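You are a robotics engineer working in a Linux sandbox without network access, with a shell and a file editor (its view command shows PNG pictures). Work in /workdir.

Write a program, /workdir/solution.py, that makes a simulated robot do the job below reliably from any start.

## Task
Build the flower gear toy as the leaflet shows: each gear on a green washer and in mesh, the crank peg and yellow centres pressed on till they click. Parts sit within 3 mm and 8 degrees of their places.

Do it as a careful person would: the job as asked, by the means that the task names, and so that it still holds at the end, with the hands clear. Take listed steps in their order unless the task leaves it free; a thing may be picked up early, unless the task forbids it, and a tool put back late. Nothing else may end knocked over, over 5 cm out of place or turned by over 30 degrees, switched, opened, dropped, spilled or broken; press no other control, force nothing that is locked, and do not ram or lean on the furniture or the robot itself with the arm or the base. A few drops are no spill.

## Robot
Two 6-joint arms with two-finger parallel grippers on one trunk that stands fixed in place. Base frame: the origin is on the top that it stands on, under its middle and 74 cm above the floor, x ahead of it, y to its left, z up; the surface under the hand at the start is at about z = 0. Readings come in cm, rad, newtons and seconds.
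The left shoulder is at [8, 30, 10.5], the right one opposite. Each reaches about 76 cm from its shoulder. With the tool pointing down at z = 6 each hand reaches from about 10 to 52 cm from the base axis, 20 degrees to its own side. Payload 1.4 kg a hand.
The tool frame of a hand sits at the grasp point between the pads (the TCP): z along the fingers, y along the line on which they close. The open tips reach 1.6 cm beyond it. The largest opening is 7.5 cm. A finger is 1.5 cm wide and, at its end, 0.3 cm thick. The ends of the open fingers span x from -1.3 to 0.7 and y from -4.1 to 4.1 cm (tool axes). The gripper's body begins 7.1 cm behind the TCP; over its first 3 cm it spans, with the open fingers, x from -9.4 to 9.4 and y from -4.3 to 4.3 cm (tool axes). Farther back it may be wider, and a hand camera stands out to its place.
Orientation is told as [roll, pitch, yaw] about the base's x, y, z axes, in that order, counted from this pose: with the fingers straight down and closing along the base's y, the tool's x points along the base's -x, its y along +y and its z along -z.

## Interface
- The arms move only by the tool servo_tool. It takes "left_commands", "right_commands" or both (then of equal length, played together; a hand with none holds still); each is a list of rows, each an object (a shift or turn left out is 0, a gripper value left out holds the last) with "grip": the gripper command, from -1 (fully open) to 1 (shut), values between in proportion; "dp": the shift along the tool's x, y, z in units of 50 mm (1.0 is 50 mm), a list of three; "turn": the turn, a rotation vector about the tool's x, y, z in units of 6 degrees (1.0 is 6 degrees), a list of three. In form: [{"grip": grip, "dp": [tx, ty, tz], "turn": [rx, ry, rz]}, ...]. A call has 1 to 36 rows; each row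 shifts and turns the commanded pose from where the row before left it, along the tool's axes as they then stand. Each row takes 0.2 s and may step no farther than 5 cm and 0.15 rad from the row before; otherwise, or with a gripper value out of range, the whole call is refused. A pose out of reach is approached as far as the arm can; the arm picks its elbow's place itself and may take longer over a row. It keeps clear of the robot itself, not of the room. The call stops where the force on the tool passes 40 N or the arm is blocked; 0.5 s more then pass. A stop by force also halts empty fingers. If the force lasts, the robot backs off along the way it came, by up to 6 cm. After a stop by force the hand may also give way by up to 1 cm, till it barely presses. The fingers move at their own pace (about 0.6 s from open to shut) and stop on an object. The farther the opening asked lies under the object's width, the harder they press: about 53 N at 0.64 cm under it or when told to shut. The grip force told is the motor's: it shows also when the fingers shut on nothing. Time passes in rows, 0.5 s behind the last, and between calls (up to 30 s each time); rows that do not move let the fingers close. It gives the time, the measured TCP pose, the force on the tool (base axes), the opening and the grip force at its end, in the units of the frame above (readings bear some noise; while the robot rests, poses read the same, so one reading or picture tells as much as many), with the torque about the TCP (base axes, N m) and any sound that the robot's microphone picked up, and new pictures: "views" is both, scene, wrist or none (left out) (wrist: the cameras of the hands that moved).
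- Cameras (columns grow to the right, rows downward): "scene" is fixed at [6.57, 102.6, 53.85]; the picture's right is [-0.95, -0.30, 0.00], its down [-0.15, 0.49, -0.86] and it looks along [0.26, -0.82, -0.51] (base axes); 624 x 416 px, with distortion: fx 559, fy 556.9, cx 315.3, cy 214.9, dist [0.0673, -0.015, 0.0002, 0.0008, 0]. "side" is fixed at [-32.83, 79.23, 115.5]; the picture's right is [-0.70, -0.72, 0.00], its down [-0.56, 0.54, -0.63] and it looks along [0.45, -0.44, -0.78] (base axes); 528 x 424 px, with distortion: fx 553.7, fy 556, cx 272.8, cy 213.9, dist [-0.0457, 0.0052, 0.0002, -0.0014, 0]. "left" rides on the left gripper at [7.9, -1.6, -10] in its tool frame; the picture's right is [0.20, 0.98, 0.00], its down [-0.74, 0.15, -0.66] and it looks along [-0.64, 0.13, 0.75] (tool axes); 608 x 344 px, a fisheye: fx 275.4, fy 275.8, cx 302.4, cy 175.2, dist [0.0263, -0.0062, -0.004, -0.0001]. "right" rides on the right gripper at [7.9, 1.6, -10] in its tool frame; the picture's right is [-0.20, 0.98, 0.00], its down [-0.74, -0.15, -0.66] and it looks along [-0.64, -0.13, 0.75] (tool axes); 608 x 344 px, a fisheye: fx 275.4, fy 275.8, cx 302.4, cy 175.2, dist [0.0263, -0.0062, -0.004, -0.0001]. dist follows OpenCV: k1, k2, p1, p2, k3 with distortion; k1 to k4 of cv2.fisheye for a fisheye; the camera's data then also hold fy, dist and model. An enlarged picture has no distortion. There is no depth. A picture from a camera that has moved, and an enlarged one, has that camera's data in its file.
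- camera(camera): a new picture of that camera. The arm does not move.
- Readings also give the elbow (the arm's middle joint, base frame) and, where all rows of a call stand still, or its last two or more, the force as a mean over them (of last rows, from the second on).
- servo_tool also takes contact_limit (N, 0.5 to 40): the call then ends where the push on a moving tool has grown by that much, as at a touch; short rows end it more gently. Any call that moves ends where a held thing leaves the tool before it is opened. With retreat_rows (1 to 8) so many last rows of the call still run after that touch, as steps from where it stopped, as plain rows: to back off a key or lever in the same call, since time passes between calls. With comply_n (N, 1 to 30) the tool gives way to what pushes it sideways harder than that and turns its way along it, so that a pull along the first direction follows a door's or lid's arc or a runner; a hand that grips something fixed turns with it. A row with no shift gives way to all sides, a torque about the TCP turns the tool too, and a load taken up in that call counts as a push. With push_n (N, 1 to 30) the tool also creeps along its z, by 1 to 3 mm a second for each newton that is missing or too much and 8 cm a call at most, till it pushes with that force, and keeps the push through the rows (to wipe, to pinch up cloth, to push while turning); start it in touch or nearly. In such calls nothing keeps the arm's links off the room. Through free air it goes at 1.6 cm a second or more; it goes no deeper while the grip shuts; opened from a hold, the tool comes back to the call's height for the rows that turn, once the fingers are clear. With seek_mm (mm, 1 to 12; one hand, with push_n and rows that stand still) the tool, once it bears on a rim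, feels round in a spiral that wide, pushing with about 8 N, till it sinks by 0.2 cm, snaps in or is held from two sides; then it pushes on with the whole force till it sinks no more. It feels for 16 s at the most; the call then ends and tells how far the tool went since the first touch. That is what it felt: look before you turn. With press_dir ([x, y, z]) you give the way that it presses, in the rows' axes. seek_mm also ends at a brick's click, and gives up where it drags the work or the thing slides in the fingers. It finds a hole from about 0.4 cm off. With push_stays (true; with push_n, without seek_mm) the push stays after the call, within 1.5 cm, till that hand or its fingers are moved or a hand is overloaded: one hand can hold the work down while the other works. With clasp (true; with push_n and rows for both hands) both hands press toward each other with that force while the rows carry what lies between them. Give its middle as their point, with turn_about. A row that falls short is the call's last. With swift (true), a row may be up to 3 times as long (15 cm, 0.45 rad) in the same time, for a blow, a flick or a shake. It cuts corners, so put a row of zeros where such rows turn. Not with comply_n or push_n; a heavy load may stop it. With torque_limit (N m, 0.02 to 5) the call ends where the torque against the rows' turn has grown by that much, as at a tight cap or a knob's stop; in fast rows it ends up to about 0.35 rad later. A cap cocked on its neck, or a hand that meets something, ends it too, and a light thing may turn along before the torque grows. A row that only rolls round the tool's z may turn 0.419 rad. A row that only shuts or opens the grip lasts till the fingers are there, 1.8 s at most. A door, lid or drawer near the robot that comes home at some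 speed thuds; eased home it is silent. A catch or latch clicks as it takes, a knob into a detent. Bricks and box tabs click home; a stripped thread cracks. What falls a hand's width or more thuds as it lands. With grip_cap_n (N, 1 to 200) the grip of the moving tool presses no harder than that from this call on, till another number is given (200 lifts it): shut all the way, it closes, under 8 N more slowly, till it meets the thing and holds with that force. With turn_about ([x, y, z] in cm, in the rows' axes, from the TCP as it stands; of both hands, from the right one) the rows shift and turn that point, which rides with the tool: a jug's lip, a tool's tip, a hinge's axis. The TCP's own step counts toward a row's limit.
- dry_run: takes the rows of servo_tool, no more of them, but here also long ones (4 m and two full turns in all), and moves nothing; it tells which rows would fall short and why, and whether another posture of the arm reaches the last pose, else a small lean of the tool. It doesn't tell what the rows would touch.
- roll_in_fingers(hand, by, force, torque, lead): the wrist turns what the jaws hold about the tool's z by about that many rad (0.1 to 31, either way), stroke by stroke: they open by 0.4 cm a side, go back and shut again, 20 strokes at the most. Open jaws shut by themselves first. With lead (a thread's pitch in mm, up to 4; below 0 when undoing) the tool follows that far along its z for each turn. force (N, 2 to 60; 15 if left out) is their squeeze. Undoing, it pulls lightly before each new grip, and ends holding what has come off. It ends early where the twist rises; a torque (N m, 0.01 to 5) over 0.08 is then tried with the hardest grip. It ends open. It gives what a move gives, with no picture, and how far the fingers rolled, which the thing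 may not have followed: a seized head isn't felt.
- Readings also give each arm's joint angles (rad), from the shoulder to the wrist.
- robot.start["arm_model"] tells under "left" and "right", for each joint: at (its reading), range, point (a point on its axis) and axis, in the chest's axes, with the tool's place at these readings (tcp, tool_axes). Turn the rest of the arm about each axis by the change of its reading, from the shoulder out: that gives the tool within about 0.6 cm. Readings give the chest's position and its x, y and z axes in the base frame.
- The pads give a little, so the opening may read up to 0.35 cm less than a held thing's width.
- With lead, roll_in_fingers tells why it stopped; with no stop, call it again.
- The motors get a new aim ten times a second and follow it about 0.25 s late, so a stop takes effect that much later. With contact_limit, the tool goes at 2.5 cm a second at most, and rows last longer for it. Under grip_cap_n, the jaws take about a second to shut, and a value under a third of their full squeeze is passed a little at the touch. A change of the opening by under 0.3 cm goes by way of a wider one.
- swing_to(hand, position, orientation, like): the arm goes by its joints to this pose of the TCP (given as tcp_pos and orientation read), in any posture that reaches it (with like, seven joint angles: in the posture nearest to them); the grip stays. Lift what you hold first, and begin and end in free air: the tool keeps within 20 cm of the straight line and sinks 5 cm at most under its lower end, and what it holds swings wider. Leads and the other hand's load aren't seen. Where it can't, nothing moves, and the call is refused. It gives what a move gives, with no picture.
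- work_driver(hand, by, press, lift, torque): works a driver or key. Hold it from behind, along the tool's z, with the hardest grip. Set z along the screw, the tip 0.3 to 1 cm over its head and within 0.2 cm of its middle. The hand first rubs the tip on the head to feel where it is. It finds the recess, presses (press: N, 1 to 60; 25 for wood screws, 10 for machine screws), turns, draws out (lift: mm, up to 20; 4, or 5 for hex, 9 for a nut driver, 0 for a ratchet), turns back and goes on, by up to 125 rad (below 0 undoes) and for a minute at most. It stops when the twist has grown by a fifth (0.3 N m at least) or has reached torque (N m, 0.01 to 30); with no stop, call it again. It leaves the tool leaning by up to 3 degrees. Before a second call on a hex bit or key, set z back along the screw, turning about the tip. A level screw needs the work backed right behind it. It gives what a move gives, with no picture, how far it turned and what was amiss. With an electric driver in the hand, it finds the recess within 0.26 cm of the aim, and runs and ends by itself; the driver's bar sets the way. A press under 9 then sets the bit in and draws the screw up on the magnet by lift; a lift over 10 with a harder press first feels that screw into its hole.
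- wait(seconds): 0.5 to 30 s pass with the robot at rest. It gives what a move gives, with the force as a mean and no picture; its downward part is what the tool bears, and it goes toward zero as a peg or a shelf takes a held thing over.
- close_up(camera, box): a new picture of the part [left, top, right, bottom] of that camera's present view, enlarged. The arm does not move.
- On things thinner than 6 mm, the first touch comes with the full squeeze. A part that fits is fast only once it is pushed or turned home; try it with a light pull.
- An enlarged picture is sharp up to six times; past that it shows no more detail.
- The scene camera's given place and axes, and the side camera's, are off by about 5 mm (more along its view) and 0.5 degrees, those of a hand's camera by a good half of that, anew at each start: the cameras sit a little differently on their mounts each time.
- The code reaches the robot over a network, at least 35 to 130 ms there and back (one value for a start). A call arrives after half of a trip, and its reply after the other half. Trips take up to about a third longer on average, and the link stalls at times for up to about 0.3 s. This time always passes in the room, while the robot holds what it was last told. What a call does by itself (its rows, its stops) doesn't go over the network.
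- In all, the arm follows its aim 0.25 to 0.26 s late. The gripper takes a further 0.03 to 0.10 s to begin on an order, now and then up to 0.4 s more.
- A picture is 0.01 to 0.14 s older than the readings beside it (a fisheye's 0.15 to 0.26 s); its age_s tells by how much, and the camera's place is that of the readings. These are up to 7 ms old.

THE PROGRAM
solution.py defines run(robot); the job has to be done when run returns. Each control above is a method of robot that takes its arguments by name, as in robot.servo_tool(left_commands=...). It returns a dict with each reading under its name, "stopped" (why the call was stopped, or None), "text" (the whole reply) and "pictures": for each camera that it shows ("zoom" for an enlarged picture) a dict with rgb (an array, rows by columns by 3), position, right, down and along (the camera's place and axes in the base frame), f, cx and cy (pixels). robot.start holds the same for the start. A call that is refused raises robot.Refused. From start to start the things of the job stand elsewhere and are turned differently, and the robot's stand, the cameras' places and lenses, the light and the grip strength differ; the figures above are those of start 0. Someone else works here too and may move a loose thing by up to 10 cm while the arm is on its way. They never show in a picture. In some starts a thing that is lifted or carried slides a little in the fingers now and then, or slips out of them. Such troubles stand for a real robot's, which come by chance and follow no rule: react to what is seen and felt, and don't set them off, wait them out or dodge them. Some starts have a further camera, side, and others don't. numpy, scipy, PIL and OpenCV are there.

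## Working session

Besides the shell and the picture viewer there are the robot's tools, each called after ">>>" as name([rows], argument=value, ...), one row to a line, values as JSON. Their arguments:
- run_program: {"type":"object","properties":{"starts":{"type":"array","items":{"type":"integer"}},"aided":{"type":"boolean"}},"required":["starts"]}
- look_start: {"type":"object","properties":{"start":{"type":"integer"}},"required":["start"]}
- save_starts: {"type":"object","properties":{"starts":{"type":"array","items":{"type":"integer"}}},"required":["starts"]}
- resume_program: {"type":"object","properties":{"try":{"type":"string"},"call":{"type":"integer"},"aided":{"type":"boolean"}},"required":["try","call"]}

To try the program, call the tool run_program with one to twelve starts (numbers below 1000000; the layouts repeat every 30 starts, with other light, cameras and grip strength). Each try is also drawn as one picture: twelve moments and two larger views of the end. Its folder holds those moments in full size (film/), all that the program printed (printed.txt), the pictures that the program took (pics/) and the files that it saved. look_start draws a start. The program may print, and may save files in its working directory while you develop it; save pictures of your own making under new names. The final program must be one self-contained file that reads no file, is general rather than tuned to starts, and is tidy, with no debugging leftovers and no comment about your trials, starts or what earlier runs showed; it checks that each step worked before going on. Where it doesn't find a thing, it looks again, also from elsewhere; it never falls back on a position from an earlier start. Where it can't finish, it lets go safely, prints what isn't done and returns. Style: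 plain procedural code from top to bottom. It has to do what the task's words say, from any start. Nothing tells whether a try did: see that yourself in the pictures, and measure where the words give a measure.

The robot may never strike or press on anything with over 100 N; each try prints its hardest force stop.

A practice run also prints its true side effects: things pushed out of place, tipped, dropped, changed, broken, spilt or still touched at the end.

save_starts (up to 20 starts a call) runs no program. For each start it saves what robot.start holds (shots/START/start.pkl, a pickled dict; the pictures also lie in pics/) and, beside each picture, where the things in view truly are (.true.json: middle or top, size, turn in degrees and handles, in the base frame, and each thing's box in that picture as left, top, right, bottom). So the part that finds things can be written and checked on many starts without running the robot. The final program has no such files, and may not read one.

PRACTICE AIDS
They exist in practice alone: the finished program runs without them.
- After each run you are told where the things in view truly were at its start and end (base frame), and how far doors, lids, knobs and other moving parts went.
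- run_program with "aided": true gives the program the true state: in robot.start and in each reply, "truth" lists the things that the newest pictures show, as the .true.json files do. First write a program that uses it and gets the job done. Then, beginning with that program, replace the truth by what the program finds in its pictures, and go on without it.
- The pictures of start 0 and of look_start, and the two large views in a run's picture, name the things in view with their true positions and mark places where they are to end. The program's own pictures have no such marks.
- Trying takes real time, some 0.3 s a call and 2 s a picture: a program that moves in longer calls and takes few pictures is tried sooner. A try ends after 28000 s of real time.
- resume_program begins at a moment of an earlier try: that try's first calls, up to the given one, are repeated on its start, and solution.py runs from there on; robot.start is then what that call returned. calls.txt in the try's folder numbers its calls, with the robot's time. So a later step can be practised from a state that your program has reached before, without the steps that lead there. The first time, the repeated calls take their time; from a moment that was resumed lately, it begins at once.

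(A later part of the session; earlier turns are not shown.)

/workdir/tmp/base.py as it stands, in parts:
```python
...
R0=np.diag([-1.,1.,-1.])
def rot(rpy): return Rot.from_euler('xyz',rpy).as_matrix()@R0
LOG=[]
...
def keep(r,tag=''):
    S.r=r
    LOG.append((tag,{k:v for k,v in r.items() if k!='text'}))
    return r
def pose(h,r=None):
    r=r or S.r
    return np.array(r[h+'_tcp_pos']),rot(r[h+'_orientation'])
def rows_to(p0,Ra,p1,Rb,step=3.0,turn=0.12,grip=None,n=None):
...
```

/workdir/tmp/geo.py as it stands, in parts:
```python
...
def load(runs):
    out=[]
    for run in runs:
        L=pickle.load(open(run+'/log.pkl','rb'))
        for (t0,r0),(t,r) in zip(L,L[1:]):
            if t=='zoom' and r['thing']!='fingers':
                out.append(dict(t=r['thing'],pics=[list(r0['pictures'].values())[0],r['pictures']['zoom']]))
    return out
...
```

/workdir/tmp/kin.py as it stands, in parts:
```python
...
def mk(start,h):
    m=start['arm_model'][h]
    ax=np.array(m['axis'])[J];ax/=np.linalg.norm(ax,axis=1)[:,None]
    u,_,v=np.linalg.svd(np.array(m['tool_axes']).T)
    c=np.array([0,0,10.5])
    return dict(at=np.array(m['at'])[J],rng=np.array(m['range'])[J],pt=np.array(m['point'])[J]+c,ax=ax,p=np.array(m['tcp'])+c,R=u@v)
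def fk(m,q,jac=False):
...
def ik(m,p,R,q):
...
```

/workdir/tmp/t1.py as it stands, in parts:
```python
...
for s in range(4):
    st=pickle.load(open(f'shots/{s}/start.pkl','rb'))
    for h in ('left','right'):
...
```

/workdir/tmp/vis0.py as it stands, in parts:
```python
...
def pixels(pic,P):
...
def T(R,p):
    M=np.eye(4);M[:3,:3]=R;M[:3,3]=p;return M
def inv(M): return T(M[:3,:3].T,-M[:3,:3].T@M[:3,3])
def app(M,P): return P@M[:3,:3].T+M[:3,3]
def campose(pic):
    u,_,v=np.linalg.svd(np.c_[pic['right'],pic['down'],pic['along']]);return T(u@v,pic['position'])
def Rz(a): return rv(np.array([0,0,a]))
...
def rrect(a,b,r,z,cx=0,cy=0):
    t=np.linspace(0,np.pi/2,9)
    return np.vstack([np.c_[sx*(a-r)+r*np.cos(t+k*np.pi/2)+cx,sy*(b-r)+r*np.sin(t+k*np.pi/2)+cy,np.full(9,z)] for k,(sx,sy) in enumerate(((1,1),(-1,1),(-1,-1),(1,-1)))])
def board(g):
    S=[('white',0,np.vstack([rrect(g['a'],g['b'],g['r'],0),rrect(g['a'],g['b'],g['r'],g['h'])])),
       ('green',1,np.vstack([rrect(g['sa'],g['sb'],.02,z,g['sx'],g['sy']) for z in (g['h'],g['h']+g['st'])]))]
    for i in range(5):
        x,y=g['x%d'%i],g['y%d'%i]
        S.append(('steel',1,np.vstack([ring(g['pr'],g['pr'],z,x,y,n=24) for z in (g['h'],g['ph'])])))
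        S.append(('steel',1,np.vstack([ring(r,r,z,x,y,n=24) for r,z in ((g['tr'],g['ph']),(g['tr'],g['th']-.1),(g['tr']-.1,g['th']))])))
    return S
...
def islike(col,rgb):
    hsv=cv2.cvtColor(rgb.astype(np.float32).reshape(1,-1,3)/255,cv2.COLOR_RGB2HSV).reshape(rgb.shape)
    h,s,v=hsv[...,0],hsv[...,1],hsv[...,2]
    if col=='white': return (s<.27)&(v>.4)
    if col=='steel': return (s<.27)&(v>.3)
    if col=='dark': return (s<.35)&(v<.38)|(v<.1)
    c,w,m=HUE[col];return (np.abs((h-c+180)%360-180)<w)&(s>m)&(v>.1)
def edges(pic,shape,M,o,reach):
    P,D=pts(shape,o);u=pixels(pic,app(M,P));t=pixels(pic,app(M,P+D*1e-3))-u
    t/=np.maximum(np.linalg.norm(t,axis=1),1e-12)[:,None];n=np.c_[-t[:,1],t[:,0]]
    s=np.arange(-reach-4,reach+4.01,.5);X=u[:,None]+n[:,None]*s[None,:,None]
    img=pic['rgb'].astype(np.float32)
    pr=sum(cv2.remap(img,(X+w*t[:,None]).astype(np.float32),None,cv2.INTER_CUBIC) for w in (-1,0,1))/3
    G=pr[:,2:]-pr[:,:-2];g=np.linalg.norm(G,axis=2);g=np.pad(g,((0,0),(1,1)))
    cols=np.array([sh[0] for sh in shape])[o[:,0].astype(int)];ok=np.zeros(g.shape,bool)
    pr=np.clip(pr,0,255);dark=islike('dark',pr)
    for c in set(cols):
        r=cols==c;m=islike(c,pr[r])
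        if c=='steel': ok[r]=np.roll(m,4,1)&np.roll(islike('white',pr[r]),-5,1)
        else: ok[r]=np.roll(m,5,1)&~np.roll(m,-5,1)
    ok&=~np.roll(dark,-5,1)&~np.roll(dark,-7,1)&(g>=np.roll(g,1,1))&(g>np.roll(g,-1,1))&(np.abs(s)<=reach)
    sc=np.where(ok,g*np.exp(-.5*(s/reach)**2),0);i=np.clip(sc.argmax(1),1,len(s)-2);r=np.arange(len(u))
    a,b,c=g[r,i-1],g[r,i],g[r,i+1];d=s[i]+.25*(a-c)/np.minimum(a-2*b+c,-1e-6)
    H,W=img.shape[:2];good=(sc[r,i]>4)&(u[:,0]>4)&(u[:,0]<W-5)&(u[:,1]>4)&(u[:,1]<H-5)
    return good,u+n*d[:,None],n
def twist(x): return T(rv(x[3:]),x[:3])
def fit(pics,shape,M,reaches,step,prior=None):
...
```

View /workdir/tmp/a.png

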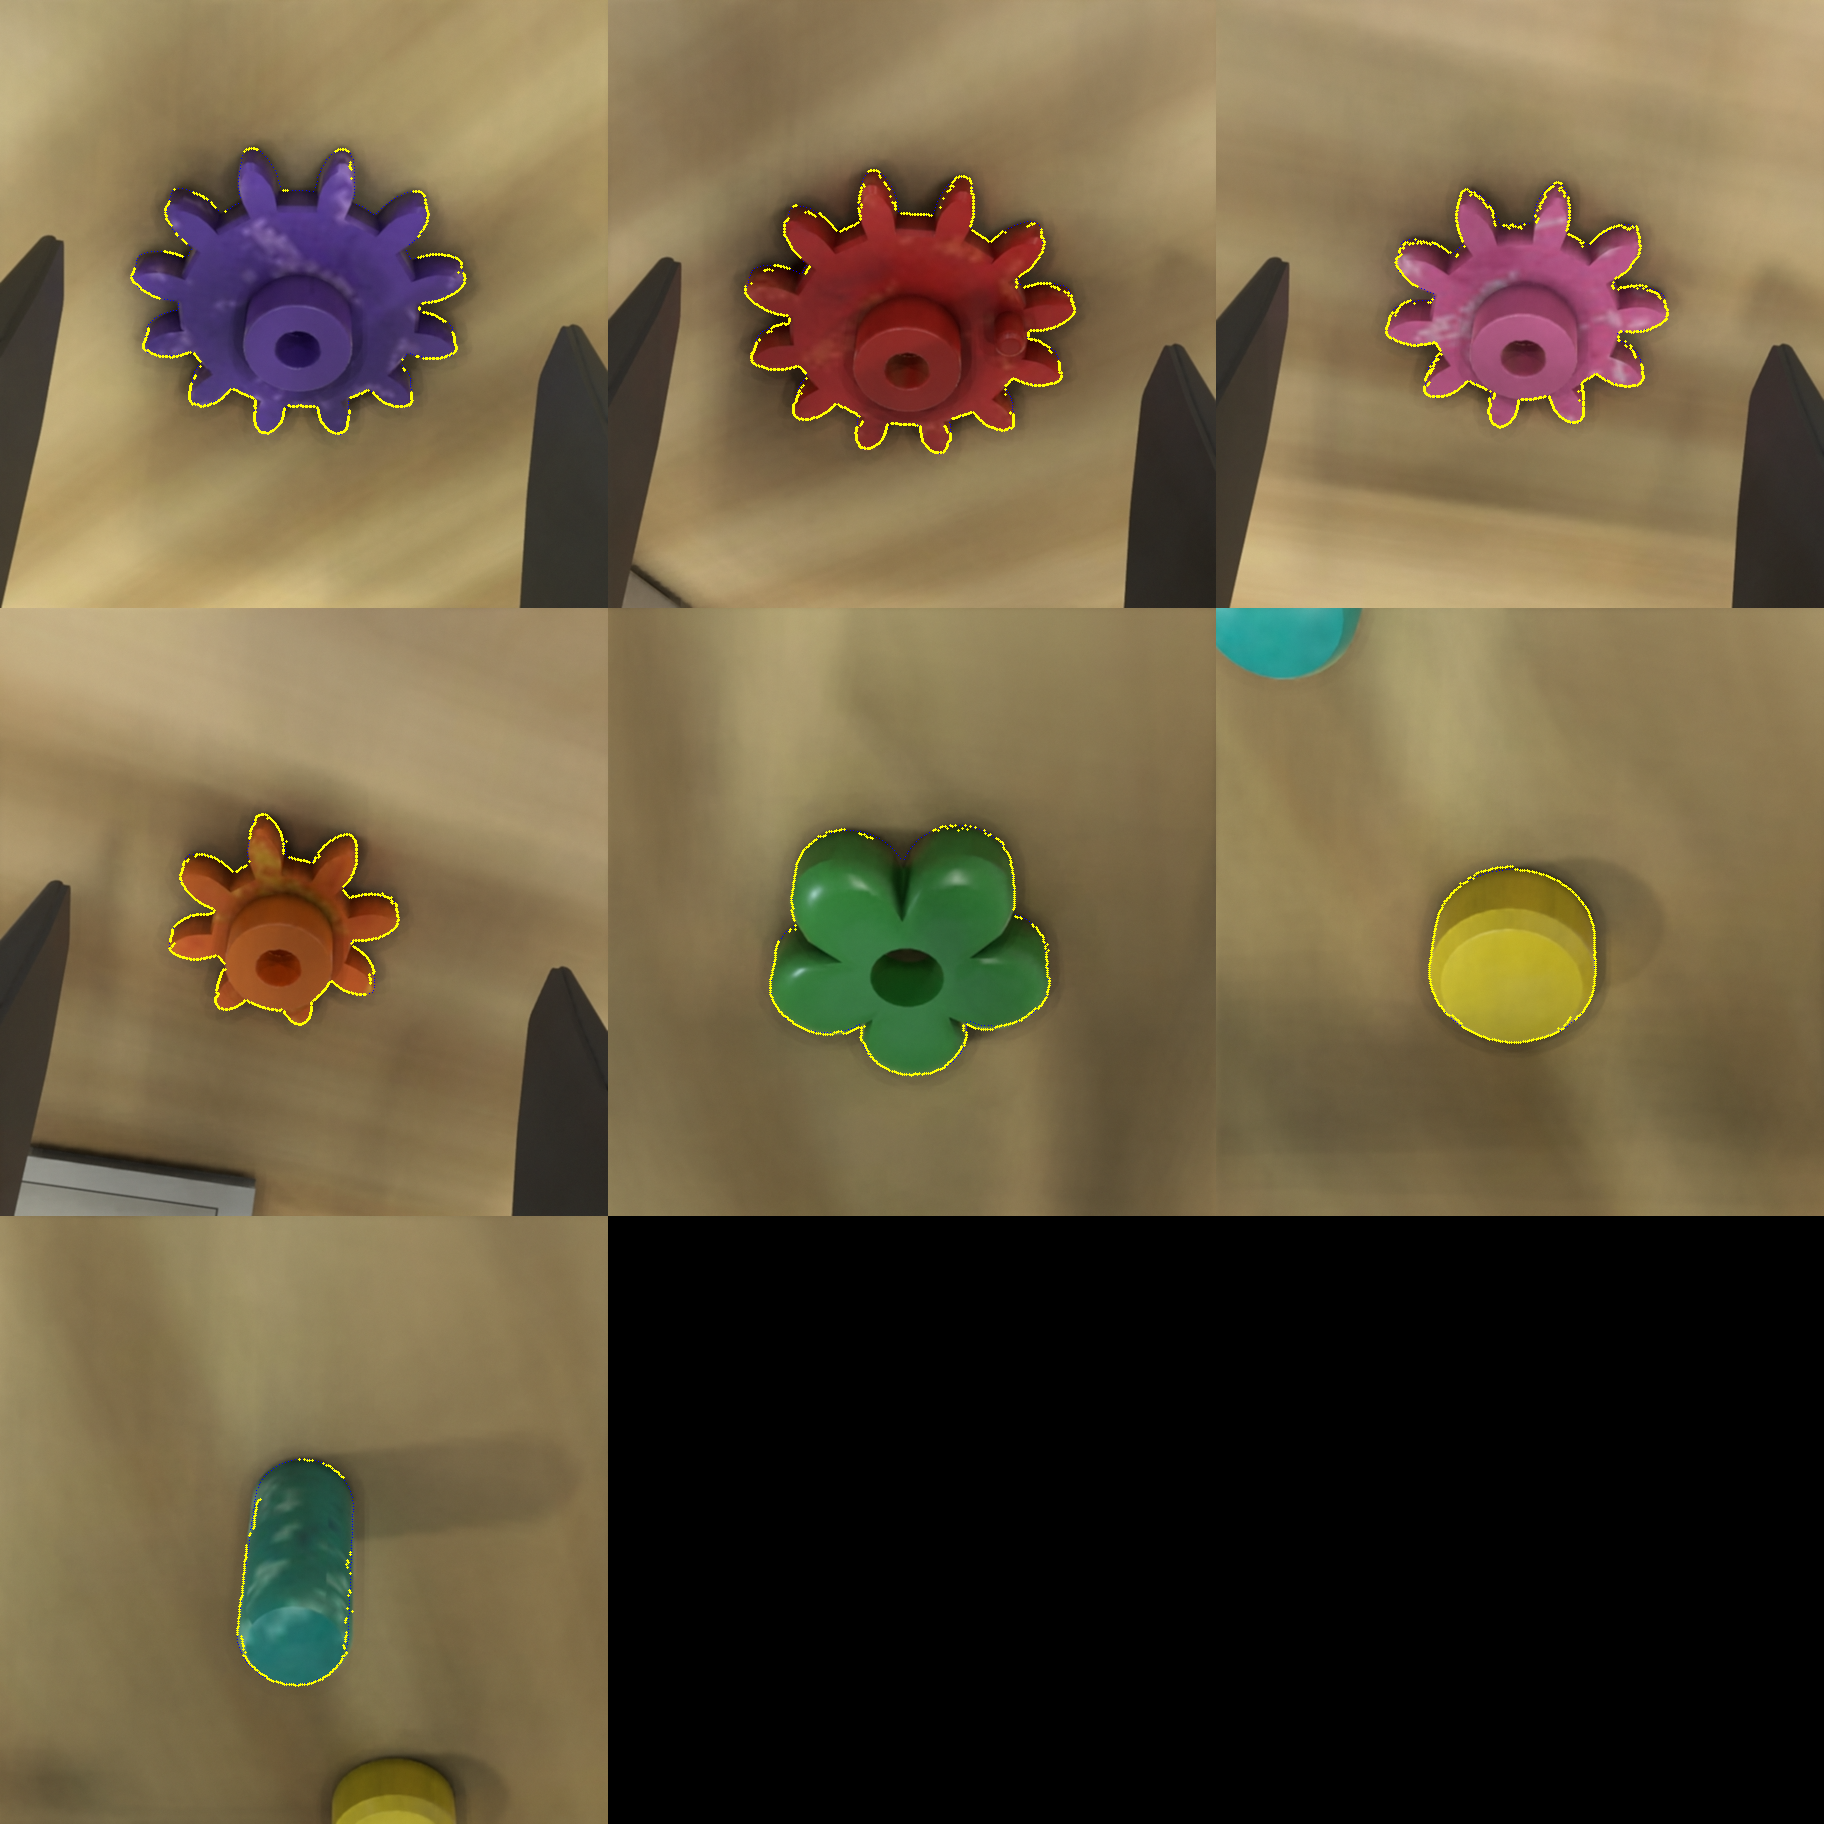

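```bash
cd /workdir; python3 - <<'E'
s=open('tmp/vis0.py').read()
s=s.replace("G=pr[:,2:]-pr[:,:-2];g=np.linalg.norm(G,axis=2);g=np.pad(g,((0,0),(1,1)))",
"""G=np.roll(pr,-1,1)-np.roll(pr,1,1);bg=np.roll(pr,-6,1);bg=bg/np.maximum(np.linalg.norm(bg,axis=2,keepdims=True),1)
    par=(G*bg).sum(2);lam=np.array([1. if sh[0] in('white','steel') else .04 for sh in shape])[o[:,0].astype(int)][:,None]
    g=np.sqrt(np.maximum((G*G).sum(2)-(1-lam)*par**2,0))""")
s=s.replace("else: ok[r]=np.roll(m,5,1)&~np.roll(m,-5,1)","elif c=='white': ok[r]=np.roll(m,5,1)&(~np.roll(m,-5,1)|(par[r]<-15))\n        else: ok[r]=np.roll(m,5,1)&~np.roll(m,-5,1)")
s=s.replace("sc[r,i]>4","sc[r,i]>2.5")
s=s.replace("if col=='dark': return (s<.35)&(v<.38)|(v<.1)","if col=='dark': return (s<.25)&(v<.36)|(v<.08)")
s+='''
GB=dict(a=13.,b=6.6,r=1.63,h=2.3,hs=2.18,sa=5.985,sb=.486,sx=0.,sy=-5.505,st=.2,x0=-8.011,y0=-.488,x1=-3.703,y1=2.204,x2=-.094,y2=-.616,x3=3.611,y3=2.076,x4=8.011,y4=-.464,pr=.4,ph=5.05,tr=.27,th=5.74)
def board3(g):
    S=board(g);S[0]=('white',0,np.vstack([rrect(g['a'],g['b'],g['r'],g['hs'])]));return S
'''
open('tmp/vis0.py','w').write(s)
E
cat > tmp/err.py <<'E'
import pickle,sys;sys.path.insert(0,'tmp')
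from vis0 import *
from kin import *
from base import rot
out=[]
for run in ('005_start3','005_start12'):
    L=pickle.load(open(f'runs/{run}/log.pkl','rb'))
    b=[t for t in L[0][1]['truth'] if t['name']=='gear board'][0]
    B=T(Rz(np.radians(b['yaw'])),[*b['centre'][:2],0]);sh=board3(GB)
    prev=None
    for tag,r in L:
        if tag=='view':
            h,p,R=r['cmd'];pic=r['pictures'][h];m=mk(L[0][1],h)
            M=fit([pic],sh[:2],inv(campose(pic))@B,[30,20,10,5],.25)[0]
            M,obs,res,H=fit([pic],sh,M,[4,3,2],.12)
            C=campose(pic);tool=T(rot(r[h+'_orientation']),r[h+'_tcp_pos'])
            q=np.array(r[h+'_joint angles'])[J]
            out.append(dict(run=run,h=h,m=m,M=M,C=C,tool=tool,q=q,qc=ik(m,p,R,q),q0=np.array(prev[h+'_joint angles'])[J],B=B,H=H,n=len(res),med=np.median(abs(res))))
        prev=r
pickle.dump(out,open('tmp/err.pkl','wb'))
E
python3 tmp/err.py; cat > tmp/err2.py <<'E'
import pickle,sys;sys.path.insert(0,'tmp')
from vis0 import *
from kin import *
from scipy.optimize import least_squares
np.set_printoptions(precision=2,suppress=True,linewidth=200)
D=pickle.load(open('tmp/err.pkl','rb'))
def log(M): return np.r_[M[:3,3],Rot.from_matrix(M[:3,:3]).as_rotvec()]
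for run in ('005_start3','005_start12'):
  for h in ('left','right'):
    d=[x for x in D if x['run']==run and x['h']==h and np.sqrt(np.diag(np.linalg.inv(x['H']))[3:].max())<.002 and x['n']>500]
    m=d[0]['m'];mount=np.mean([inv(x['tool'])@x['C'] for x in d],0)
    u,_,v=np.linalg.svd(mount[:3,:3]);mount[:3,:3]=u@v
    for x in d:
        t=x['C']@inv(mount);x['qq']=ik(m,t[:3,3],t[:3,:3],x['q'])
        p,R,Jm=fk(m,x['qq'],True);x['g']=np.r_[0,Jm[2,1:5]/30,0]
    print(run,h,len(d))
    for model in range(4):
        def res(z,pr=True):
            o=[]
            for x in d:
                q=x['qq']+z[:6]
                if model&1: q=q+z[15:21]*x['g']
                if model&2: q=q+z[21:27]*np.sign(x['q']-x['q0'])
                p,R=fk(m,q);true=x['B']@T(Rz(z[14]),[z[12],z[13],0])@inv(x['M'])@inv(mount@twist(z[6:12]))
                o.append(np.r_[(true[:3,3]-p)*10,np.degrees(Rot.from_matrix(true[:3,:3]@R.T).as_rotvec())*3])
            if not pr: return np.array(o)
            return np.r_[np.ravel(o),z[:6]/.1,z[6:9]/.4,z[9:12]/.01,z[12:14]/.1,z[14]/.01,z[15:]/.05]
        z=least_squares(res,np.zeros(27)).x;o=res(z,False)
        print('  model',model,'rms mm',o[:,:3].std(0),'deg',o[:,3:].std(0)/3,'off',np.degrees(z[:6]),'mnt',z[6:9],np.degrees(z[9:12]),*(['g',np.degrees(z[16:20])] if model&1 else []),*(['bl',np.degrees(z[21:])] if model&2 else []))
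E
python3 tmp/err2.py
```

```text
005_start3 left 14
  model 0 rms mm [0.93 0.56 0.32] deg [0.1  0.2  0.23] off [-0.05 -0.05  0.39  0.72  1.28  3.98] mnt [-0.2   0.28  0.48] [ 0.17 -0.02  0.02]
  model 1 rms mm [0.88 0.57 0.3 ] deg [0.1  0.16 0.22] off [-0.05 -0.02  0.32  0.84  1.33  3.99] mnt [-0.19  0.22  0.49] [0.45 0.02 0.05] g [ 0.06  0.16 -1.27 -2.13]
  model 2 rms mm [0.4  0.37 0.29] deg [0.08 0.14 0.07] off [-0.15  0.04  0.17  0.8   1.24  3.7 ] mnt [-0.24  0.28  0.53] [0.2  0.03 0.09] bl [-0.19 -0.06 -0.05 -0.07 -0.11 -0.04]
  model 3 rms mm [0.34 0.31 0.27] deg [0.07 0.12 0.07] off [-0.15 -0.08  0.14  0.95  1.28  3.69] mnt [-0.24  0.23  0.55] [0.42 0.04 0.1 ] g [-0.06  0.14 -1.33 -1.68] bl [-0.2  -0.05 -0.03 -0.06 -0.08 -0.03]
005_start3 right 16
  model 0 rms mm [0.89 1.09 0.63] deg [0.15 0.11 0.18] off [-1.18  1.62 -0.29  1.62 -0.02 -2.77] mnt [-0.06 -0.04 -0.26] [-0.18 -0.01 -0.01]
  model 1 rms mm [0.81 1.01 0.49] deg [0.13 0.1  0.18] off [-1.2   2.59 -1.77  1.86 -0.02 -2.92] mnt [-0.06 -0.08 -0.24] [-0.15 -0.01 -0.02] g [ 0.76 -1.66 -1.28 -0.13]
  model 2 rms mm [0.55 0.6  0.56] deg [0.12 0.09 0.1 ] off [-1.1   1.75 -0.54  1.79  0.03 -2.64] mnt [-0.06 -0.   -0.18] [-0.23  0.06  0.05] bl [-0.21 -0.05 -0.02 -0.09 -0.08 -0.02]
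  model 3 rms mm [0.46 0.56 0.47] deg [0.1  0.09 0.1 ] off [-1.11  2.42 -1.55  1.79  0.01 -2.75] mnt [-0.07  0.   -0.21] [-0.16  0.03  0.02] g [ 0.58 -1.36 -0.9  -0.42] bl [-0.21 -0.03 -0.02 -0.06 -0.06 -0.01]
005_start12 left 14
  model 0 rms mm [ 3.37 13.67  1.58] deg [0.11 0.15 0.21] off [-0.58  2.72  0.38  0.93  1.04  1.8 ] mnt [ 0.96  1.01 -0.2 ] [-0.06  0.34 -0.34]
  model 1 rms mm [ 3.06 12.71  1.15] deg [0.65 0.52 0.23] off [-0.55  4.48  3.19 -2.68  0.86  1.53] mnt [ 1.1   1.4  -0.88] [1.17 1.11 0.19] g [  1.85   1.85  13.21 -13.04]
  model 2 rms mm [ 3.13 12.42  2.32] deg [0.43 0.63 0.19] off [-0.65  2.03  4.77 -2.35  1.    1.6 ] mnt [ 0.94  2.   -1.08] [-0.47  0.29 -0.41] bl [-0.01 -0.75 -1.02  0.06  0.43 -0.01]
  model 3 rms mm [ 2.92 11.9   1.92] deg [0.7  0.73 0.17] off [-0.62  3.19  4.58 -4.44  0.91  1.46] mnt [ 1.03  2.08 -1.38] [ 0.64  0.82 -0.  ] g [  1.15  -0.43  10.65 -11.81] bl [-0.04 -0.57 -0.79  0.04  0.6  -0.03]
005_start12 right 16
  model 0 rms mm [0.67 0.88 0.46] deg [0.14 0.13 0.18] off [ 0.96 -0.06  0.85 -0.79  3.    2.26] mnt [-0.05  0.17 -0.21] [-0.11 -0.16 -0.08]
  model 1 rms mm [0.73 0.73 0.38] deg [0.09 0.11 0.18] off [ 0.96 -0.49 -0.21 -0.18  2.99  2.08] mnt [-0.04  0.03 -0.04] [-0.04 -0.18 -0.11] g [-0.32 -0.88 -1.55 -0.26]
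  model 2 rms mm [0.3  0.27 0.41] deg [0.1  0.11 0.07] off [ 1.04  0.2   0.1  -0.29  3.03  2.34] mnt [-0.07  0.07 -0.07] [-0.13 -0.13 -0.04] bl [-0.17 -0.03 -0.03 -0.11 -0.07 -0.06]
  model 3 rms mm [0.28 0.18 0.35] deg [0.07 0.09 0.07] off [ 1.01 -0.32 -0.7   0.05  3.02  2.21] mnt [-0.05 -0.01  0.02] [-0.04 -0.15 -0.07] g [-0.42 -0.81 -1.06 -0.52] bl [-0.17  0.    0.04 -0.05 -0.06 -0.06]
```

```bash
cd /workdir; cat > tmp/rect.py <<'E'
import pickle,sys;sys.path.insert(0,'tmp')
from vis0 import *
xs=np.arange(85,-20,-.3);ys=np.arange(80,-70,-.3)
X,Y=np.meshgrid(xs,ys,indexing='ij');P=np.c_[X.ravel(),Y.ravel(),X.ravel()*0]
ims=[]
for s in map(int,sys.argv[1:]):
    d=pickle.load(open(f'shots/{s}/start.pkl','rb'))
    pic=d['pictures']['side'];u=pixels(pic,app(inv(campose(pic)),P)).reshape(*X.shape,2).astype(np.float32)
    im=cv2.remap(pic['rgb'][:,:,::-1],u,None,cv2.INTER_LINEAR).copy()
    for y in (30,0,-30):
        for x in (0,50): cv2.drawMarker(im,(int((80-y)/.3),int((85-x)/.3)),(255,0,0),cv2.MARKER_CROSS,8)
    cv2.putText(im,str(s),(5,20),0,.7,(0,0,255),2);ims.append(im)
cv2.imwrite('tmp/a.png',np.vstack([np.hstack(ims[i:i+4]) for i in range(0,len(ims),4)]))
E
python3 tmp/rect.py 0 2 5 7 10 13 17 19 23 24 26 29
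```

```text
(no output)
```

View /workdir/tmp/a.png

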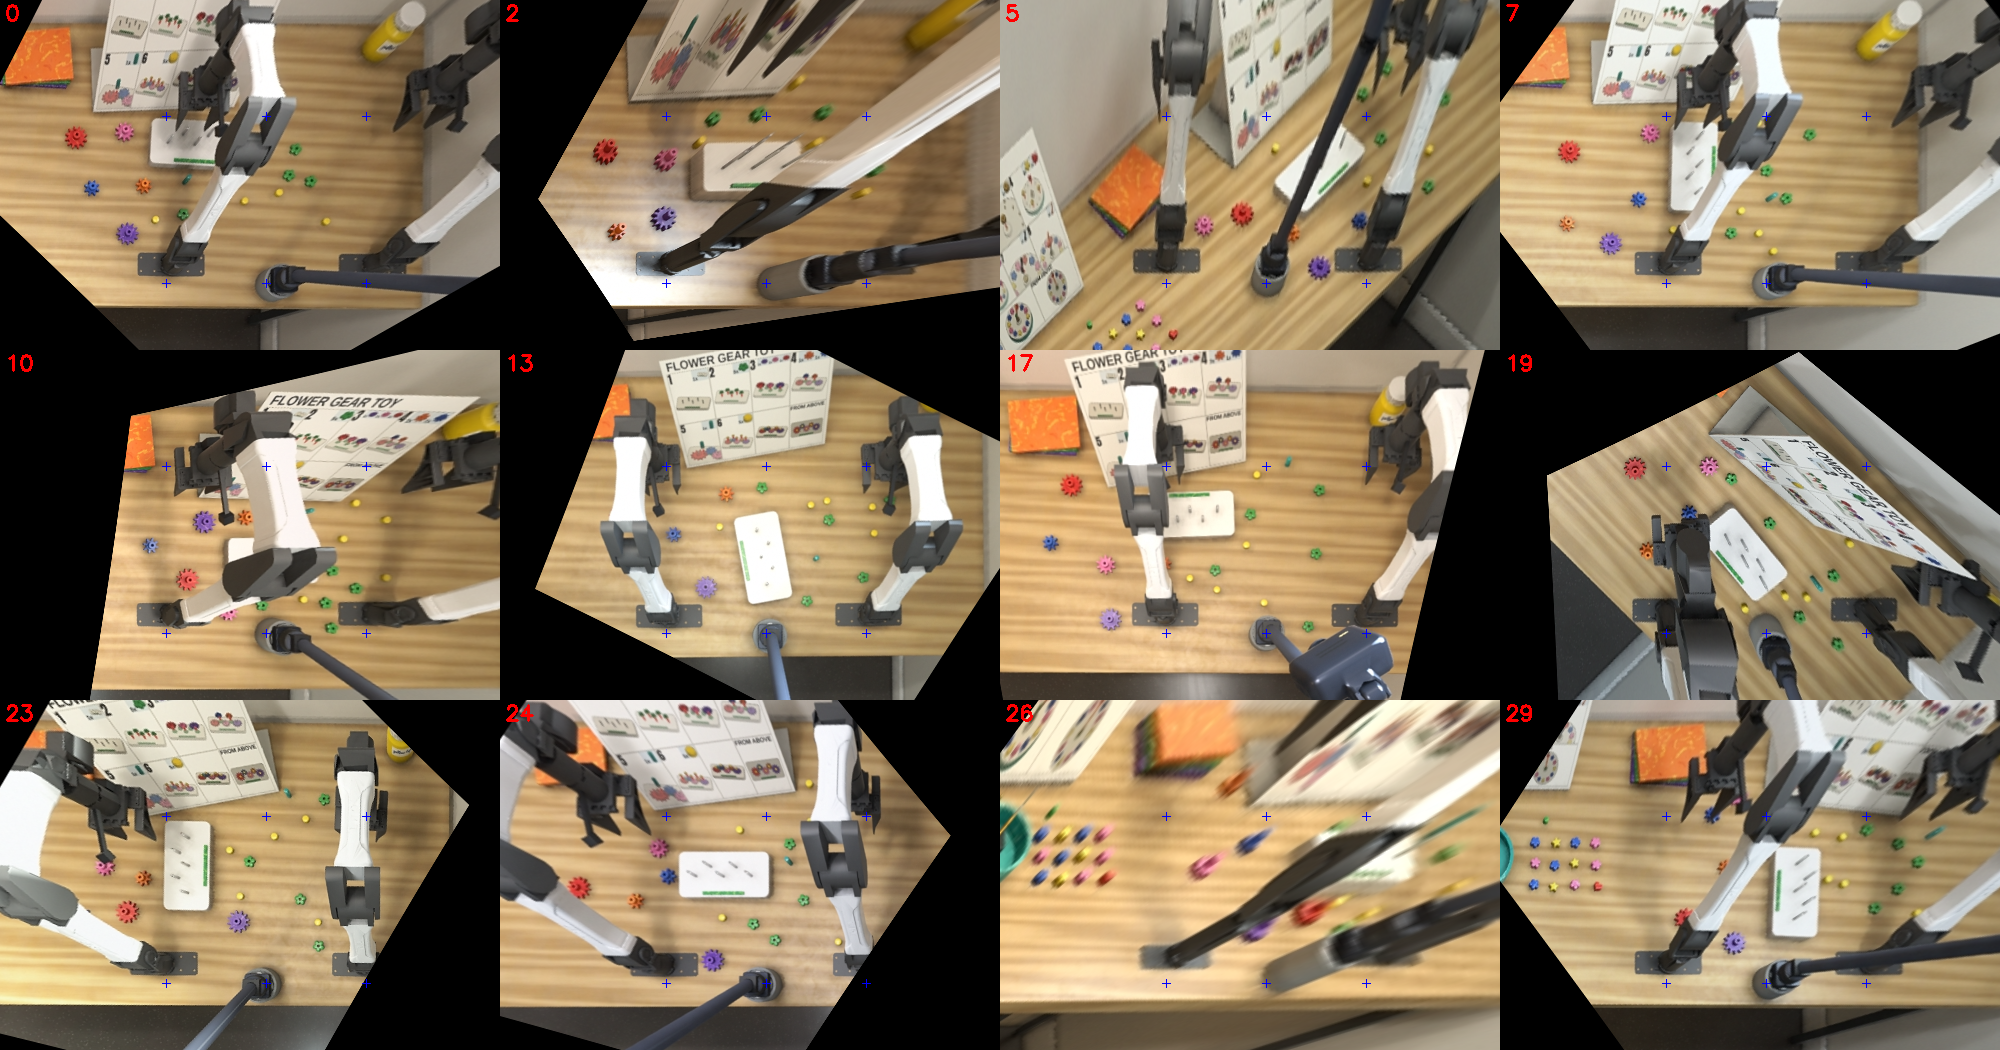

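```bash
cd /workdir; cat > tmp/t4.py <<'E'
import pickle,sys;sys.path.insert(0,'tmp')
from kin import *
np.set_printoptions(precision=3,suppress=True,linewidth=200)
for run in ('005_start3','005_start12','007_start9','007_start22'):
  L=pickle.load(open(f'runs/{run}/log.pkl','rb'))
  for hh in ('left','right'):
    X=[];Y=[];S=[];prev=None
    m=mk(L[0][1],hh)
    for tag,r in L:
        if 'cmd' not in r or r['cmd'][0]!=hh: continue
        h,p,R=r['cmd'];q=np.array(r[h+'_joint angles'])[J];qc=ik(m,p,R,q);Jm=fk(m,q,True)[2].copy();Jm[:3]/=100
        F=r.get(h+'_mean force',r[h+'_wrist_force'])
        X.append(qc-q);Y.append(Jm.T@np.r_[F,r[h+'_torque']]);S.append(np.where(abs(q-prev)>.03,np.sign(q-prev),np.nan) if prev is not None else q*np.nan);prev=q
    X=np.array(X);Y=np.array(Y);S=np.array(S)
    print(run,hh,'kp',(X*Y).sum(0)/(X*X).sum(0),'corr',np.array([np.corrcoef(X[:,i],Y[:,i])[0,1] for i in range(6)]).round(2),'\n   lag mrad',np.nanmean(X*S,0)*1e3,'sd',np.nanstd(X*S,0)*1e3)
E
python3 tmp/t4.py
cat tmp/base.py tmp/kin.py > solution.py; cat >> solution.py <<'E'
def run(robot):
    keep(robot.start)
    p0,Ra=pose('left')
    def test(P,yaw,tilt=0):
        az=np.arctan2(P[1]-30,P[0]-6)
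        R=Rot.from_euler('z',az).as_matrix()@Rot.from_euler('y',-np.radians(tilt)).as_matrix()@Rot.from_euler('z',np.radians(yaw)).as_matrix()@R0
        Rm=Rot.from_euler('z',az).as_matrix()@R0;pm=np.array([6+27*np.cos(az),30+27*np.sin(az),10])
        top=np.array([P[0],P[1],8.])
        rows=rows_to(p0,Ra,pm,Rm,n=6)+rows_to(pm,Rm,pm,R,n=2)+rows_to(pm,R,top,R,n=8)+rows_to(top,R,np.array(P),R,n=4)
        r=robot.dry_run(left_commands=rows);print(P,yaw,tilt,{k:v for k,v in r.items() if k not in('pictures',)})
    for yaw in (0,60,90):
        for P in ([16,30,2],[19,30,2],[22,30,2]): test(P,yaw)
    test([16,30,2],0,-20)
    test([7,11,2],0);test([9,-2,2],0);test([9,-2,2],60);test([9,-2,2],-60);test([-9,17,2],0);test([56,30,2],0);test([63,30,2],0,25)
E
```

```text
005_start3 left kp [-15.258  15.697 -58.77    6.572  -5.018  -5.034] corr [-0.46  0.58 -0.82  0.33 -0.13 -0.49] 
   lag mrad [ 4.768 11.604 10.543  8.772  7.66   6.457] sd [3.433 4.972 7.238 5.633 2.15  4.036]
005_start3 right kp [-15.255  15.119 -67.694  34.433  -4.494   1.371] corr [-0.73  0.79 -0.79  0.52 -0.49  0.17] 
   lag mrad [ 5.328 15.372  7.826 10.206  8.498  6.222] sd [2.029 5.084 7.225 3.524 2.29  3.803]
005_start12 left kp [-13.481  10.275 -50.664  11.162  -4.963  -5.078] corr [-0.51  0.5  -0.76  0.36 -0.18 -0.55] 
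   lag mrad [ 4.974 12.004  7.28   8.179  8.081  7.802] sd [2.598 8.622 7.782 6.052 1.824 3.29 ]
005_start12 right kp [-25.663  23.3   -56.915  52.727  -3.252  -0.667] corr [-0.79  0.94 -0.82  0.76 -0.35 -0.1 ] 
   lag mrad [ 3.624 13.299 10.652  7.71   8.677  7.208] sd [2.424 3.626 6.863 4.476 2.495 2.514]
007_start9 left kp [ -4.923  -1.521 -41.698  11.571  -1.482  -1.563] corr [-0.09 -0.05 -0.73  0.29  0.18 -0.25] 
   lag mrad [1.15  7.591 9.56  8.12    nan 9.238] sd [3.178 6.149 8.578 6.838   nan 2.968]
007_start9 right kp [-14.309   0.513 -50.127  36.144  -9.702  -1.582] corr [-0.42  0.01 -0.76  0.76 -0.47 -0.12] 
   lag mrad [ 3.582  8.706  8.633 13.111    nan  7.271] sd [ 1.761 10.67   9.788  7.234    nan  2.878]
007_start22 left kp [ -8.409  -2.796 -49.087   3.747  -0.218  -3.728] corr [-0.22 -0.07 -0.68  0.15  0.22 -0.51] 
   lag mrad [2.894 5.84  5.235 8.433   nan 6.559] sd [ 2.988  7.435 10.318 10.377    nan  3.174]
007_start22 right kp [-17.446   0.545 -42.512   3.623   3.225  -1.816] corr [-0.68 -0.05 -0.69 -0.12  0.09 -0.26] 
   lag mrad [5.671 7.832 7.824 8.802   nan 7.75 ] sd [3.089 5.863 3.666 1.693   nan 3.056]/workdir/tmp/t4.py:15: RuntimeWarning: Mean of empty slice
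  print(run,hh,'kp',(X*Y).sum(0)/(X*X).sum(0),'corr',np.array([np.corrcoef(X[:,i],Y[:,i])[0,1] for i in range(6)]).round(2),'\n   lag mrad',np.nanmean(X*S,0)*1e3,'sd',np.nanstd(X*S,0)*1e3)
numpy/lib/_nanfunctions_impl.py:2015: RuntimeWarning: Degrees of freedom <= 0 for slice.
  var = nanvar(a, axis=axis, dtype=dtype, out=out, ddof=ddof,
```

>>> run_program(starts=[3], aided=true)

```text
start 3: the program ran to its end; ended at 1 s after 17 calls; force stops 0; side effects: none; picture: runs/008_start3/film.png
truly, at the start (base frame, cm): gear board middle [31.8, 2.6, 2.9], turned -91.0 degrees; leaf washer middle [44.5, 9.1, 0.5], turned -148.0 degrees; petal gear middle [40.7, 29.5, 1.0], turned 36.0 degrees; leaf washer middle [20.9, -14.7, 0.5], turned 151.0 degrees; petal gear middle [10.2, 10.6, 1.0], turned -82.0 degrees; leaf washer middle [28.5, -17.9, 0.5], turned 93.0 degrees; petal gear middle [31.6, 41.5, 1.0], turned -18.0 degrees; leaf washer middle [18.2, -3.0, 0.5], turned -147.0 degrees; petal gear middle [41.1, 20.5, 1.0], turned 7.0 degrees; leaf washer middle [43.4, -14.9, 0.5], turned 113.0 degrees; petal gear middle [29.3, 25.6, 1.0], turned 174.0 degrees; flower centre middle [45.4, -1.2, 0.6], turned 158.0 degrees; flower centre middle [20.4, 7.1, 0.6], turned 70.0 degrees; flower centre middle [45.8, -29.0, 0.6], turned -84.0 degrees; flower centre middle [30.3, -28.1, 0.6], turned -68.0 degrees; flower centre middle [16.5, -25.2, 0.6], turned 168.0 degrees
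truly, at the end (base frame, cm): gear board middle [31.8, 2.6, 2.9], turned -91.0 degrees; leaf washer middle [44.5, 9.1, 0.5], turned -148.0 degrees; petal gear middle [40.7, 29.5, 1.0], turned 36.0 degrees; leaf washer middle [20.9, -14.7, 0.5], turned 151.0 degrees; petal gear middle [10.2, 10.6, 1.0], turned -82.0 degrees; leaf washer middle [28.5, -17.9, 0.5], turned 93.0 degrees; petal gear middle [31.6, 41.5, 1.0], turned -18.0 degrees; leaf washer middle [18.2, -3.0, 0.5], turned -147.0 degrees; petal gear middle [41.1, 20.5, 1.0], turned 7.0 degrees; leaf washer middle [43.4, -14.9, 0.5], turned 113.0 degrees; petal gear middle [29.3, 25.6, 1.0], turned 174.0 degrees; flower centre middle [45.4, -1.2, 0.6], turned 158.0 degrees; flower centre middle [20.4, 7.1, 0.6], turned 70.0 degrees; flower centre middle [45.8, -29.0, 0.6], turned -84.0 degrees; flower centre middle [30.3, -28.1, 0.6], turned -68.0 degrees; flower centre middle [16.5, -25.2, 0.6], turned 168.0 degrees
0, 2] 0 25 {'stopped': None, 'text': "left hand would fall short: row 16, 17, 18 (row 16: the arm can't take that pose from this posture; short by 1.7 cm and 0.0 rad; another posture of the arm reaches the last pose)", 'left hand would fall short': "row 16, 17, 18 (row 16: the arm can't take that pose from this posture; short by 1.7 cm and 0.0 rad; another posture of the arm reaches the last pose)", 'truth': [{'name': 'gear board', 'centre': [31.8, 2.6, 2.9], 'size': [26.0, 13.2, 5.8], 'yaw': -91.0, 'tilt': 0, 'foot_top_z': [0.0, 5.8]}, {'name': 'leaf washer', 'centre': [44.5, 9.1, 0.5], 'size': [3.3, 3.4, 0.9], 'yaw': -148.0, 'tilt': 0, 'foot_top_z': [0.0, 0.9]}, {'name': 'petal gear', 'centre': [40.7, 29.5, 1.0], 'size': [6.7, 6.7, 1.9], 'yaw': 36.0, 'tilt': 0, 'foot_top_z': [0.0, 1.9]}, {'name':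 'leaf washer', 'centre': [20.9, -14.7, 0.5], 'size': [3.3, 3.4, 0.9], 'yaw': 151.0, 'tilt': 0, 'foot_top_z': [0.0, 0.9]}, {'name': 'petal gear', 'centre': [10.2, 10.6, 1.0], 'size': [4.7, 4.7, 1.9], 'yaw': -82.0, 'tilt': 0, 'foot_top_z': [0.0, 1.9]}, {'name': 'leaf washer', 'centre': [28.5, -17.9, 0.5], 'size': [3.3, 3.4, 0.9], 'yaw': 93.0, 'tilt': 0, 'foot_top_z': [0.0, 0.9]}, {'name': 'petal gear', 'centre': [31.6, 41.5, 1.0], 'size': [5.7, 5.5, 1.9], 'yaw': -18.0, 'tilt': 0, 'foot_top_z': [0.0, 1.9]}, {'name': 'leaf washer', 'centre': [18.2, -3.0, 0.5], 'size': [3.3, 3.4, 0.9], 'yaw': -147.0, 'tilt': 0, 'foot_top_z': [0.0, 0.9]}, {'name': 'petal gear', 'centre': [41.1, 20.5, 1.0], 'size': [4.7, 4.7, 1.9], 'yaw': 7.0, 'tilt': 0, 'foot_top_z': [0.0, 1.9]}, {'name': 'leaf washer', 'centre': [43.4, -14.9, 0.5], 'size': [3.3, 3.4, 0.9], 'yaw': 113.0, 'tilt': 0, 'foot_top_z': [0.0, 0.9]}, {'name': 'petal gear', 'centre': [29.3, 25.6, 1.0], 'size': [6.7, 6.7, 1.9], 'yaw': 174.0, 'tilt': 0, 'foot_top_z': [0.0, 1.9]}, {'name': 'flower centre', 'centre': [45.4, -1.2, 0.6], 'size': [2.0, 2.0, 1.2], 'yaw': 158.0, 'tilt': 0, 'foot_top_z': [0.0, 1.2]}, {'name': 'flower centre', 'centre': [20.4, 7.1, 0.6], 'size': [2.0, 2.0, 1.2], 'yaw': 70.0, 'tilt': 0, 'foot_top_z': [0.0, 1.2]}, {'name': 'flower centre', 'centre': [45.8, -29.0, 0.6], 'size': [2.0, 2.0, 1.2], 'yaw': -84.0, 'tilt': 0, 'foot_top_z': [0.0, 1.2]}, {'name': 'flower centre', 'centre': [30.3, -28.1, 0.6], 'size': [2.0, 2.0, 1.2], 'yaw': -68.0, 'tilt': 0, 'foot_top_z': [0.0, 1.2]}, {'name': 'flower centre', 'centre': [16.5, -25.2, 0.6], 'size': [2.0, 2.0, 1.2], 'yaw': 168.0, 'tilt': 0, 'foot_top_z': [0.0, 1.2]}]}
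```

```bash
cd /workdir; sed "s/{'stopped': None, 'text': //; s/, 'left hand would.*//; s/, 'truth.*//" runs/008_start3/printed.txt | cut -c1-330
```

```text
[16, 30, 2] 0 0 "left hand would fall short: row 16, 17, 18, 19, 20 (row 16: the arm would meet the robot's body; short by 2.2 cm and 0.0 rad; no clear posture reaches the last pose from here; it does with the tool turned by [0.367, 0.367, 0.0] rad about the base axes)"
[19, 30, 2] 0 0 "left hand would fall short: row 17, 18, 19, 20 (row 17: the arm would meet the robot's body; short by 1.2 cm and 0.0 rad; no clear posture reaches the last pose from here; it does with the tool turned by [0.192, 0.192, 0.0] rad about the base axes)"
[22, 30, 2] 0 0 "left hand would fall short: row 20 (row 20: the arm would meet the robot's body; short by 1.4 cm and 0.0 rad; no clear posture reaches the last pose from here; it does with the tool turned by [-0.192, 0.192, 0.0] rad about the base axes)"
[16, 30, 2] 60 0 "left hand would fall short: row 16, 17, 18, 19, 20 (row 16: the arm would meet the robot's body; short by 1.4 cm and 0.0 rad; no clear posture reaches the last pose from here; it does with the tool turned by [-0.227, 0.122, 0.0] rad about the base axes)"
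[19, 30, 2] 60 0 'every row is in reach', 'every row is in reach': ''
[22, 30, 2] 60 0 'every row is in reach', 'every row is in reach': ''
[16, 30, 2] 90 0 "left hand would fall short: row 16, 17, 18, 19, 20 (row 16: the arm would meet the robot's body; short by 2.0 cm and 0.0 rad; no clear posture reaches the last pose from here; it does with the tool turned by [0.0, 0.524, 0.0] rad about the base axes)"
[19, 30, 2] 90 0 "left hand would fall short: row 18, 19, 20 (row 18: the arm would meet the robot's body; short by 1.0 cm and 0.0 rad; no clear posture reaches the last pose from here; it does with the tool turned by [-0.262, 0.0, 0.0] rad about the base axes)"
[22, 30, 2] 90 0 'every row is in reach', 'every row is in reach': ''
[16, 30, 2] 0 -20 "left hand would fall short: row 18, 19, 20 (row 18: the arm would meet the robot's body; short by 1.9 cm and 0.0 rad; no clear posture reaches the last pose from here; it does with the tool turned by [0.0, 0.262, 0.0] rad about the base axes)"
[7, 11, 2] 0 0 "left hand would fall short: row 19, 20 (row 19: the arm would meet the robot's body; short by 1.7 cm and 0.0 rad; no clear posture reaches the last pose from here; it does with the tool turned by [-0.192, 0.175, 0.0] rad about the base axes)"
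[9, -2, 2] 0 0 "left hand would fall short: row 18, 19, 20 (row 18: the arm would meet the robot's body; short by 1.5 cm and 0.0 rad; no clear posture reaches the last pose from here)"
[9, -2, 2] 60 0 "left hand would fall short: row 17, 18, 19, 20 (row 17: the arm would meet the robot's body; short by 0.6 cm and 0.0 rad; no clear posture reaches the last pose from here; it does with the tool turned by [-0.244, 0.105, 0.0] rad about the base axes)"
[9, -2, 2] -60 0 "left hand would fall short: row 8, 9, 10, 11, 12, 13, 14, 15, 16, 17, 18, 19, 20 (row 8: the arm would meet the robot's body; short by 0.1 cm and 0.524 rad; no clear posture reaches the last pose from here; it does with the tool turned by [0.087, 0.524, 0.0] rad about the base axes)"
[-9, 17, 2] 0 0 'every row is in reach', 'every row is in reach': ''
[56, 30, 2] 0 0 'left hand would fall short: row 14, 15, 16 (row 14: joint 4 at its end (1 is at the shoulder); short by 1.8 cm and 0.0 rad; no clear posture reaches the last pose from here; it does with the tool turned by [0.192, -0.192, 0.0] rad about the base axes)'
[63, 30, 2] 0 25 "left hand would fall short: row 16, 17, 18 (row 16: the arm can't take that pose from this posture; short by 1.7 cm and 0.0 rad; another posture of the arm reaches the last pose)"
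```

```bash
cd /workdir; cat tmp/base.py tmp/kin.py > solution.py; cat >> solution.py <<'E'
h='left'
def meas():
    p,R=pose(h);return ik(S.m,p,R,np.array(S.r[h+'_joint angles'])[J])
def drive(robot,cs,tag='',grip=None,**kw):
    rows=[]
    for c in cs:
        p0,Ra=fk(S.m,S.q);p,R=fk(S.m,c);rows+=rows_to(p0,Ra,p,R,grip=grip);S.q=np.array(c)
    r=robot.servo_tool(left_commands=rows,**kw);r['c']=S.q.copy();r.pop('truth',0);keep(r,tag);r=LOG[-1][1];r['q']=meas();r['goal']=S.goal
    if S.r['stopped']: print(tag,S.r['stopped'])
    return r['q']
Wd=np.array([4.5,12,9,9,8,7])*1e-3
def run(robot):
    keep(robot.start);S.m=m=mk(robot.start,h);rng=np.random.default_rng(1);S.goal=None
    home=np.array([33,48,9.])
    keep(robot.swing_to(hand=h,position=list(home),orientation=[0,0,.5]));S.q=ik(m,home,rot([0,0,.5]),meas());R=rot([0,0,.5])
    q=drive(robot,[S.q]*3,grip=1)
    for trial in range(10):
        for mode in ('play','dither','dither2'):
            g=ik(m,home+rng.uniform(-1,1,3)*[3,3,1],R,q);S.goal=g
            q=drive(robot,[g+np.sign(g-q)*Wd],mode+'0')
            if mode=='play':
                for it in range(6):
                    e=g-q;c=S.q.copy();lag=c-q
                    for j in range(6):
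                        if abs(e[j])>.0012:
                            s=np.sign(e[j]);c[j]=g[j]+s*max(s*lag[j],.7*Wd[j])
                    q=drive(robot,[c],'play%d'%(it+1))
            else:
                b=np.zeros(6)
                for it in range(3):
                    n=8
                    if mode=='dither': cs=[g+b+Wd*2.2*(1-k/n)*(-1)**k for k in range(n+1) for _ in range(2)]
                    else: cs=[g+b+Wd*4*(1-k/16)*(-1)**k for k in range(17)]
                    q=drive(robot,cs,mode+'_%d'%(it+1));b+=(g-q)*.8
    S.goal=None
    for z in (3,2,1.5,1,.5,0,-.5,-1,-2,-3,-1,1,3):
        c=ik(m,np.r_[home[:2],z],R,q);q=drive(robot,[c]*4,'press');r=S.r
        print(z,r['left_tcp_pos'],r['left_orientation'],r.get('left_mean force'),r['left_torque'],np.round((c-q)*1e3))
    q=drive(robot,[ik(m,np.r_[home[:2],2],R,q)]*2)
    for f in (5,10,20,30):
        r=keep(robot.servo_tool(left_commands=[{'dp':[0,0,0]}]*12,push_n=f),'push');print(f,r['time_s'],r['left_tcp_pos'],r['left_orientation'],r.get('left_mean force'),r['left_wrist_force'],r['stopped'])
        if f==20: print(r['text'])
    r=keep(robot.servo_tool(left_commands=[{'dp':[0,0,0]}]*3));print(r['left_tcp_pos'],r['left_orientation'],r.get('left_mean force'))
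    r=keep(robot.servo_tool(left_commands=[{'dp':[0,0,-.5]}]*2));print(r['left_tcp_pos'],r['left_orientation'],r.get('left_mean force'))
    pickle.dump(LOG,open('log.pkl','wb'))
E
```

```text
(no output)
```

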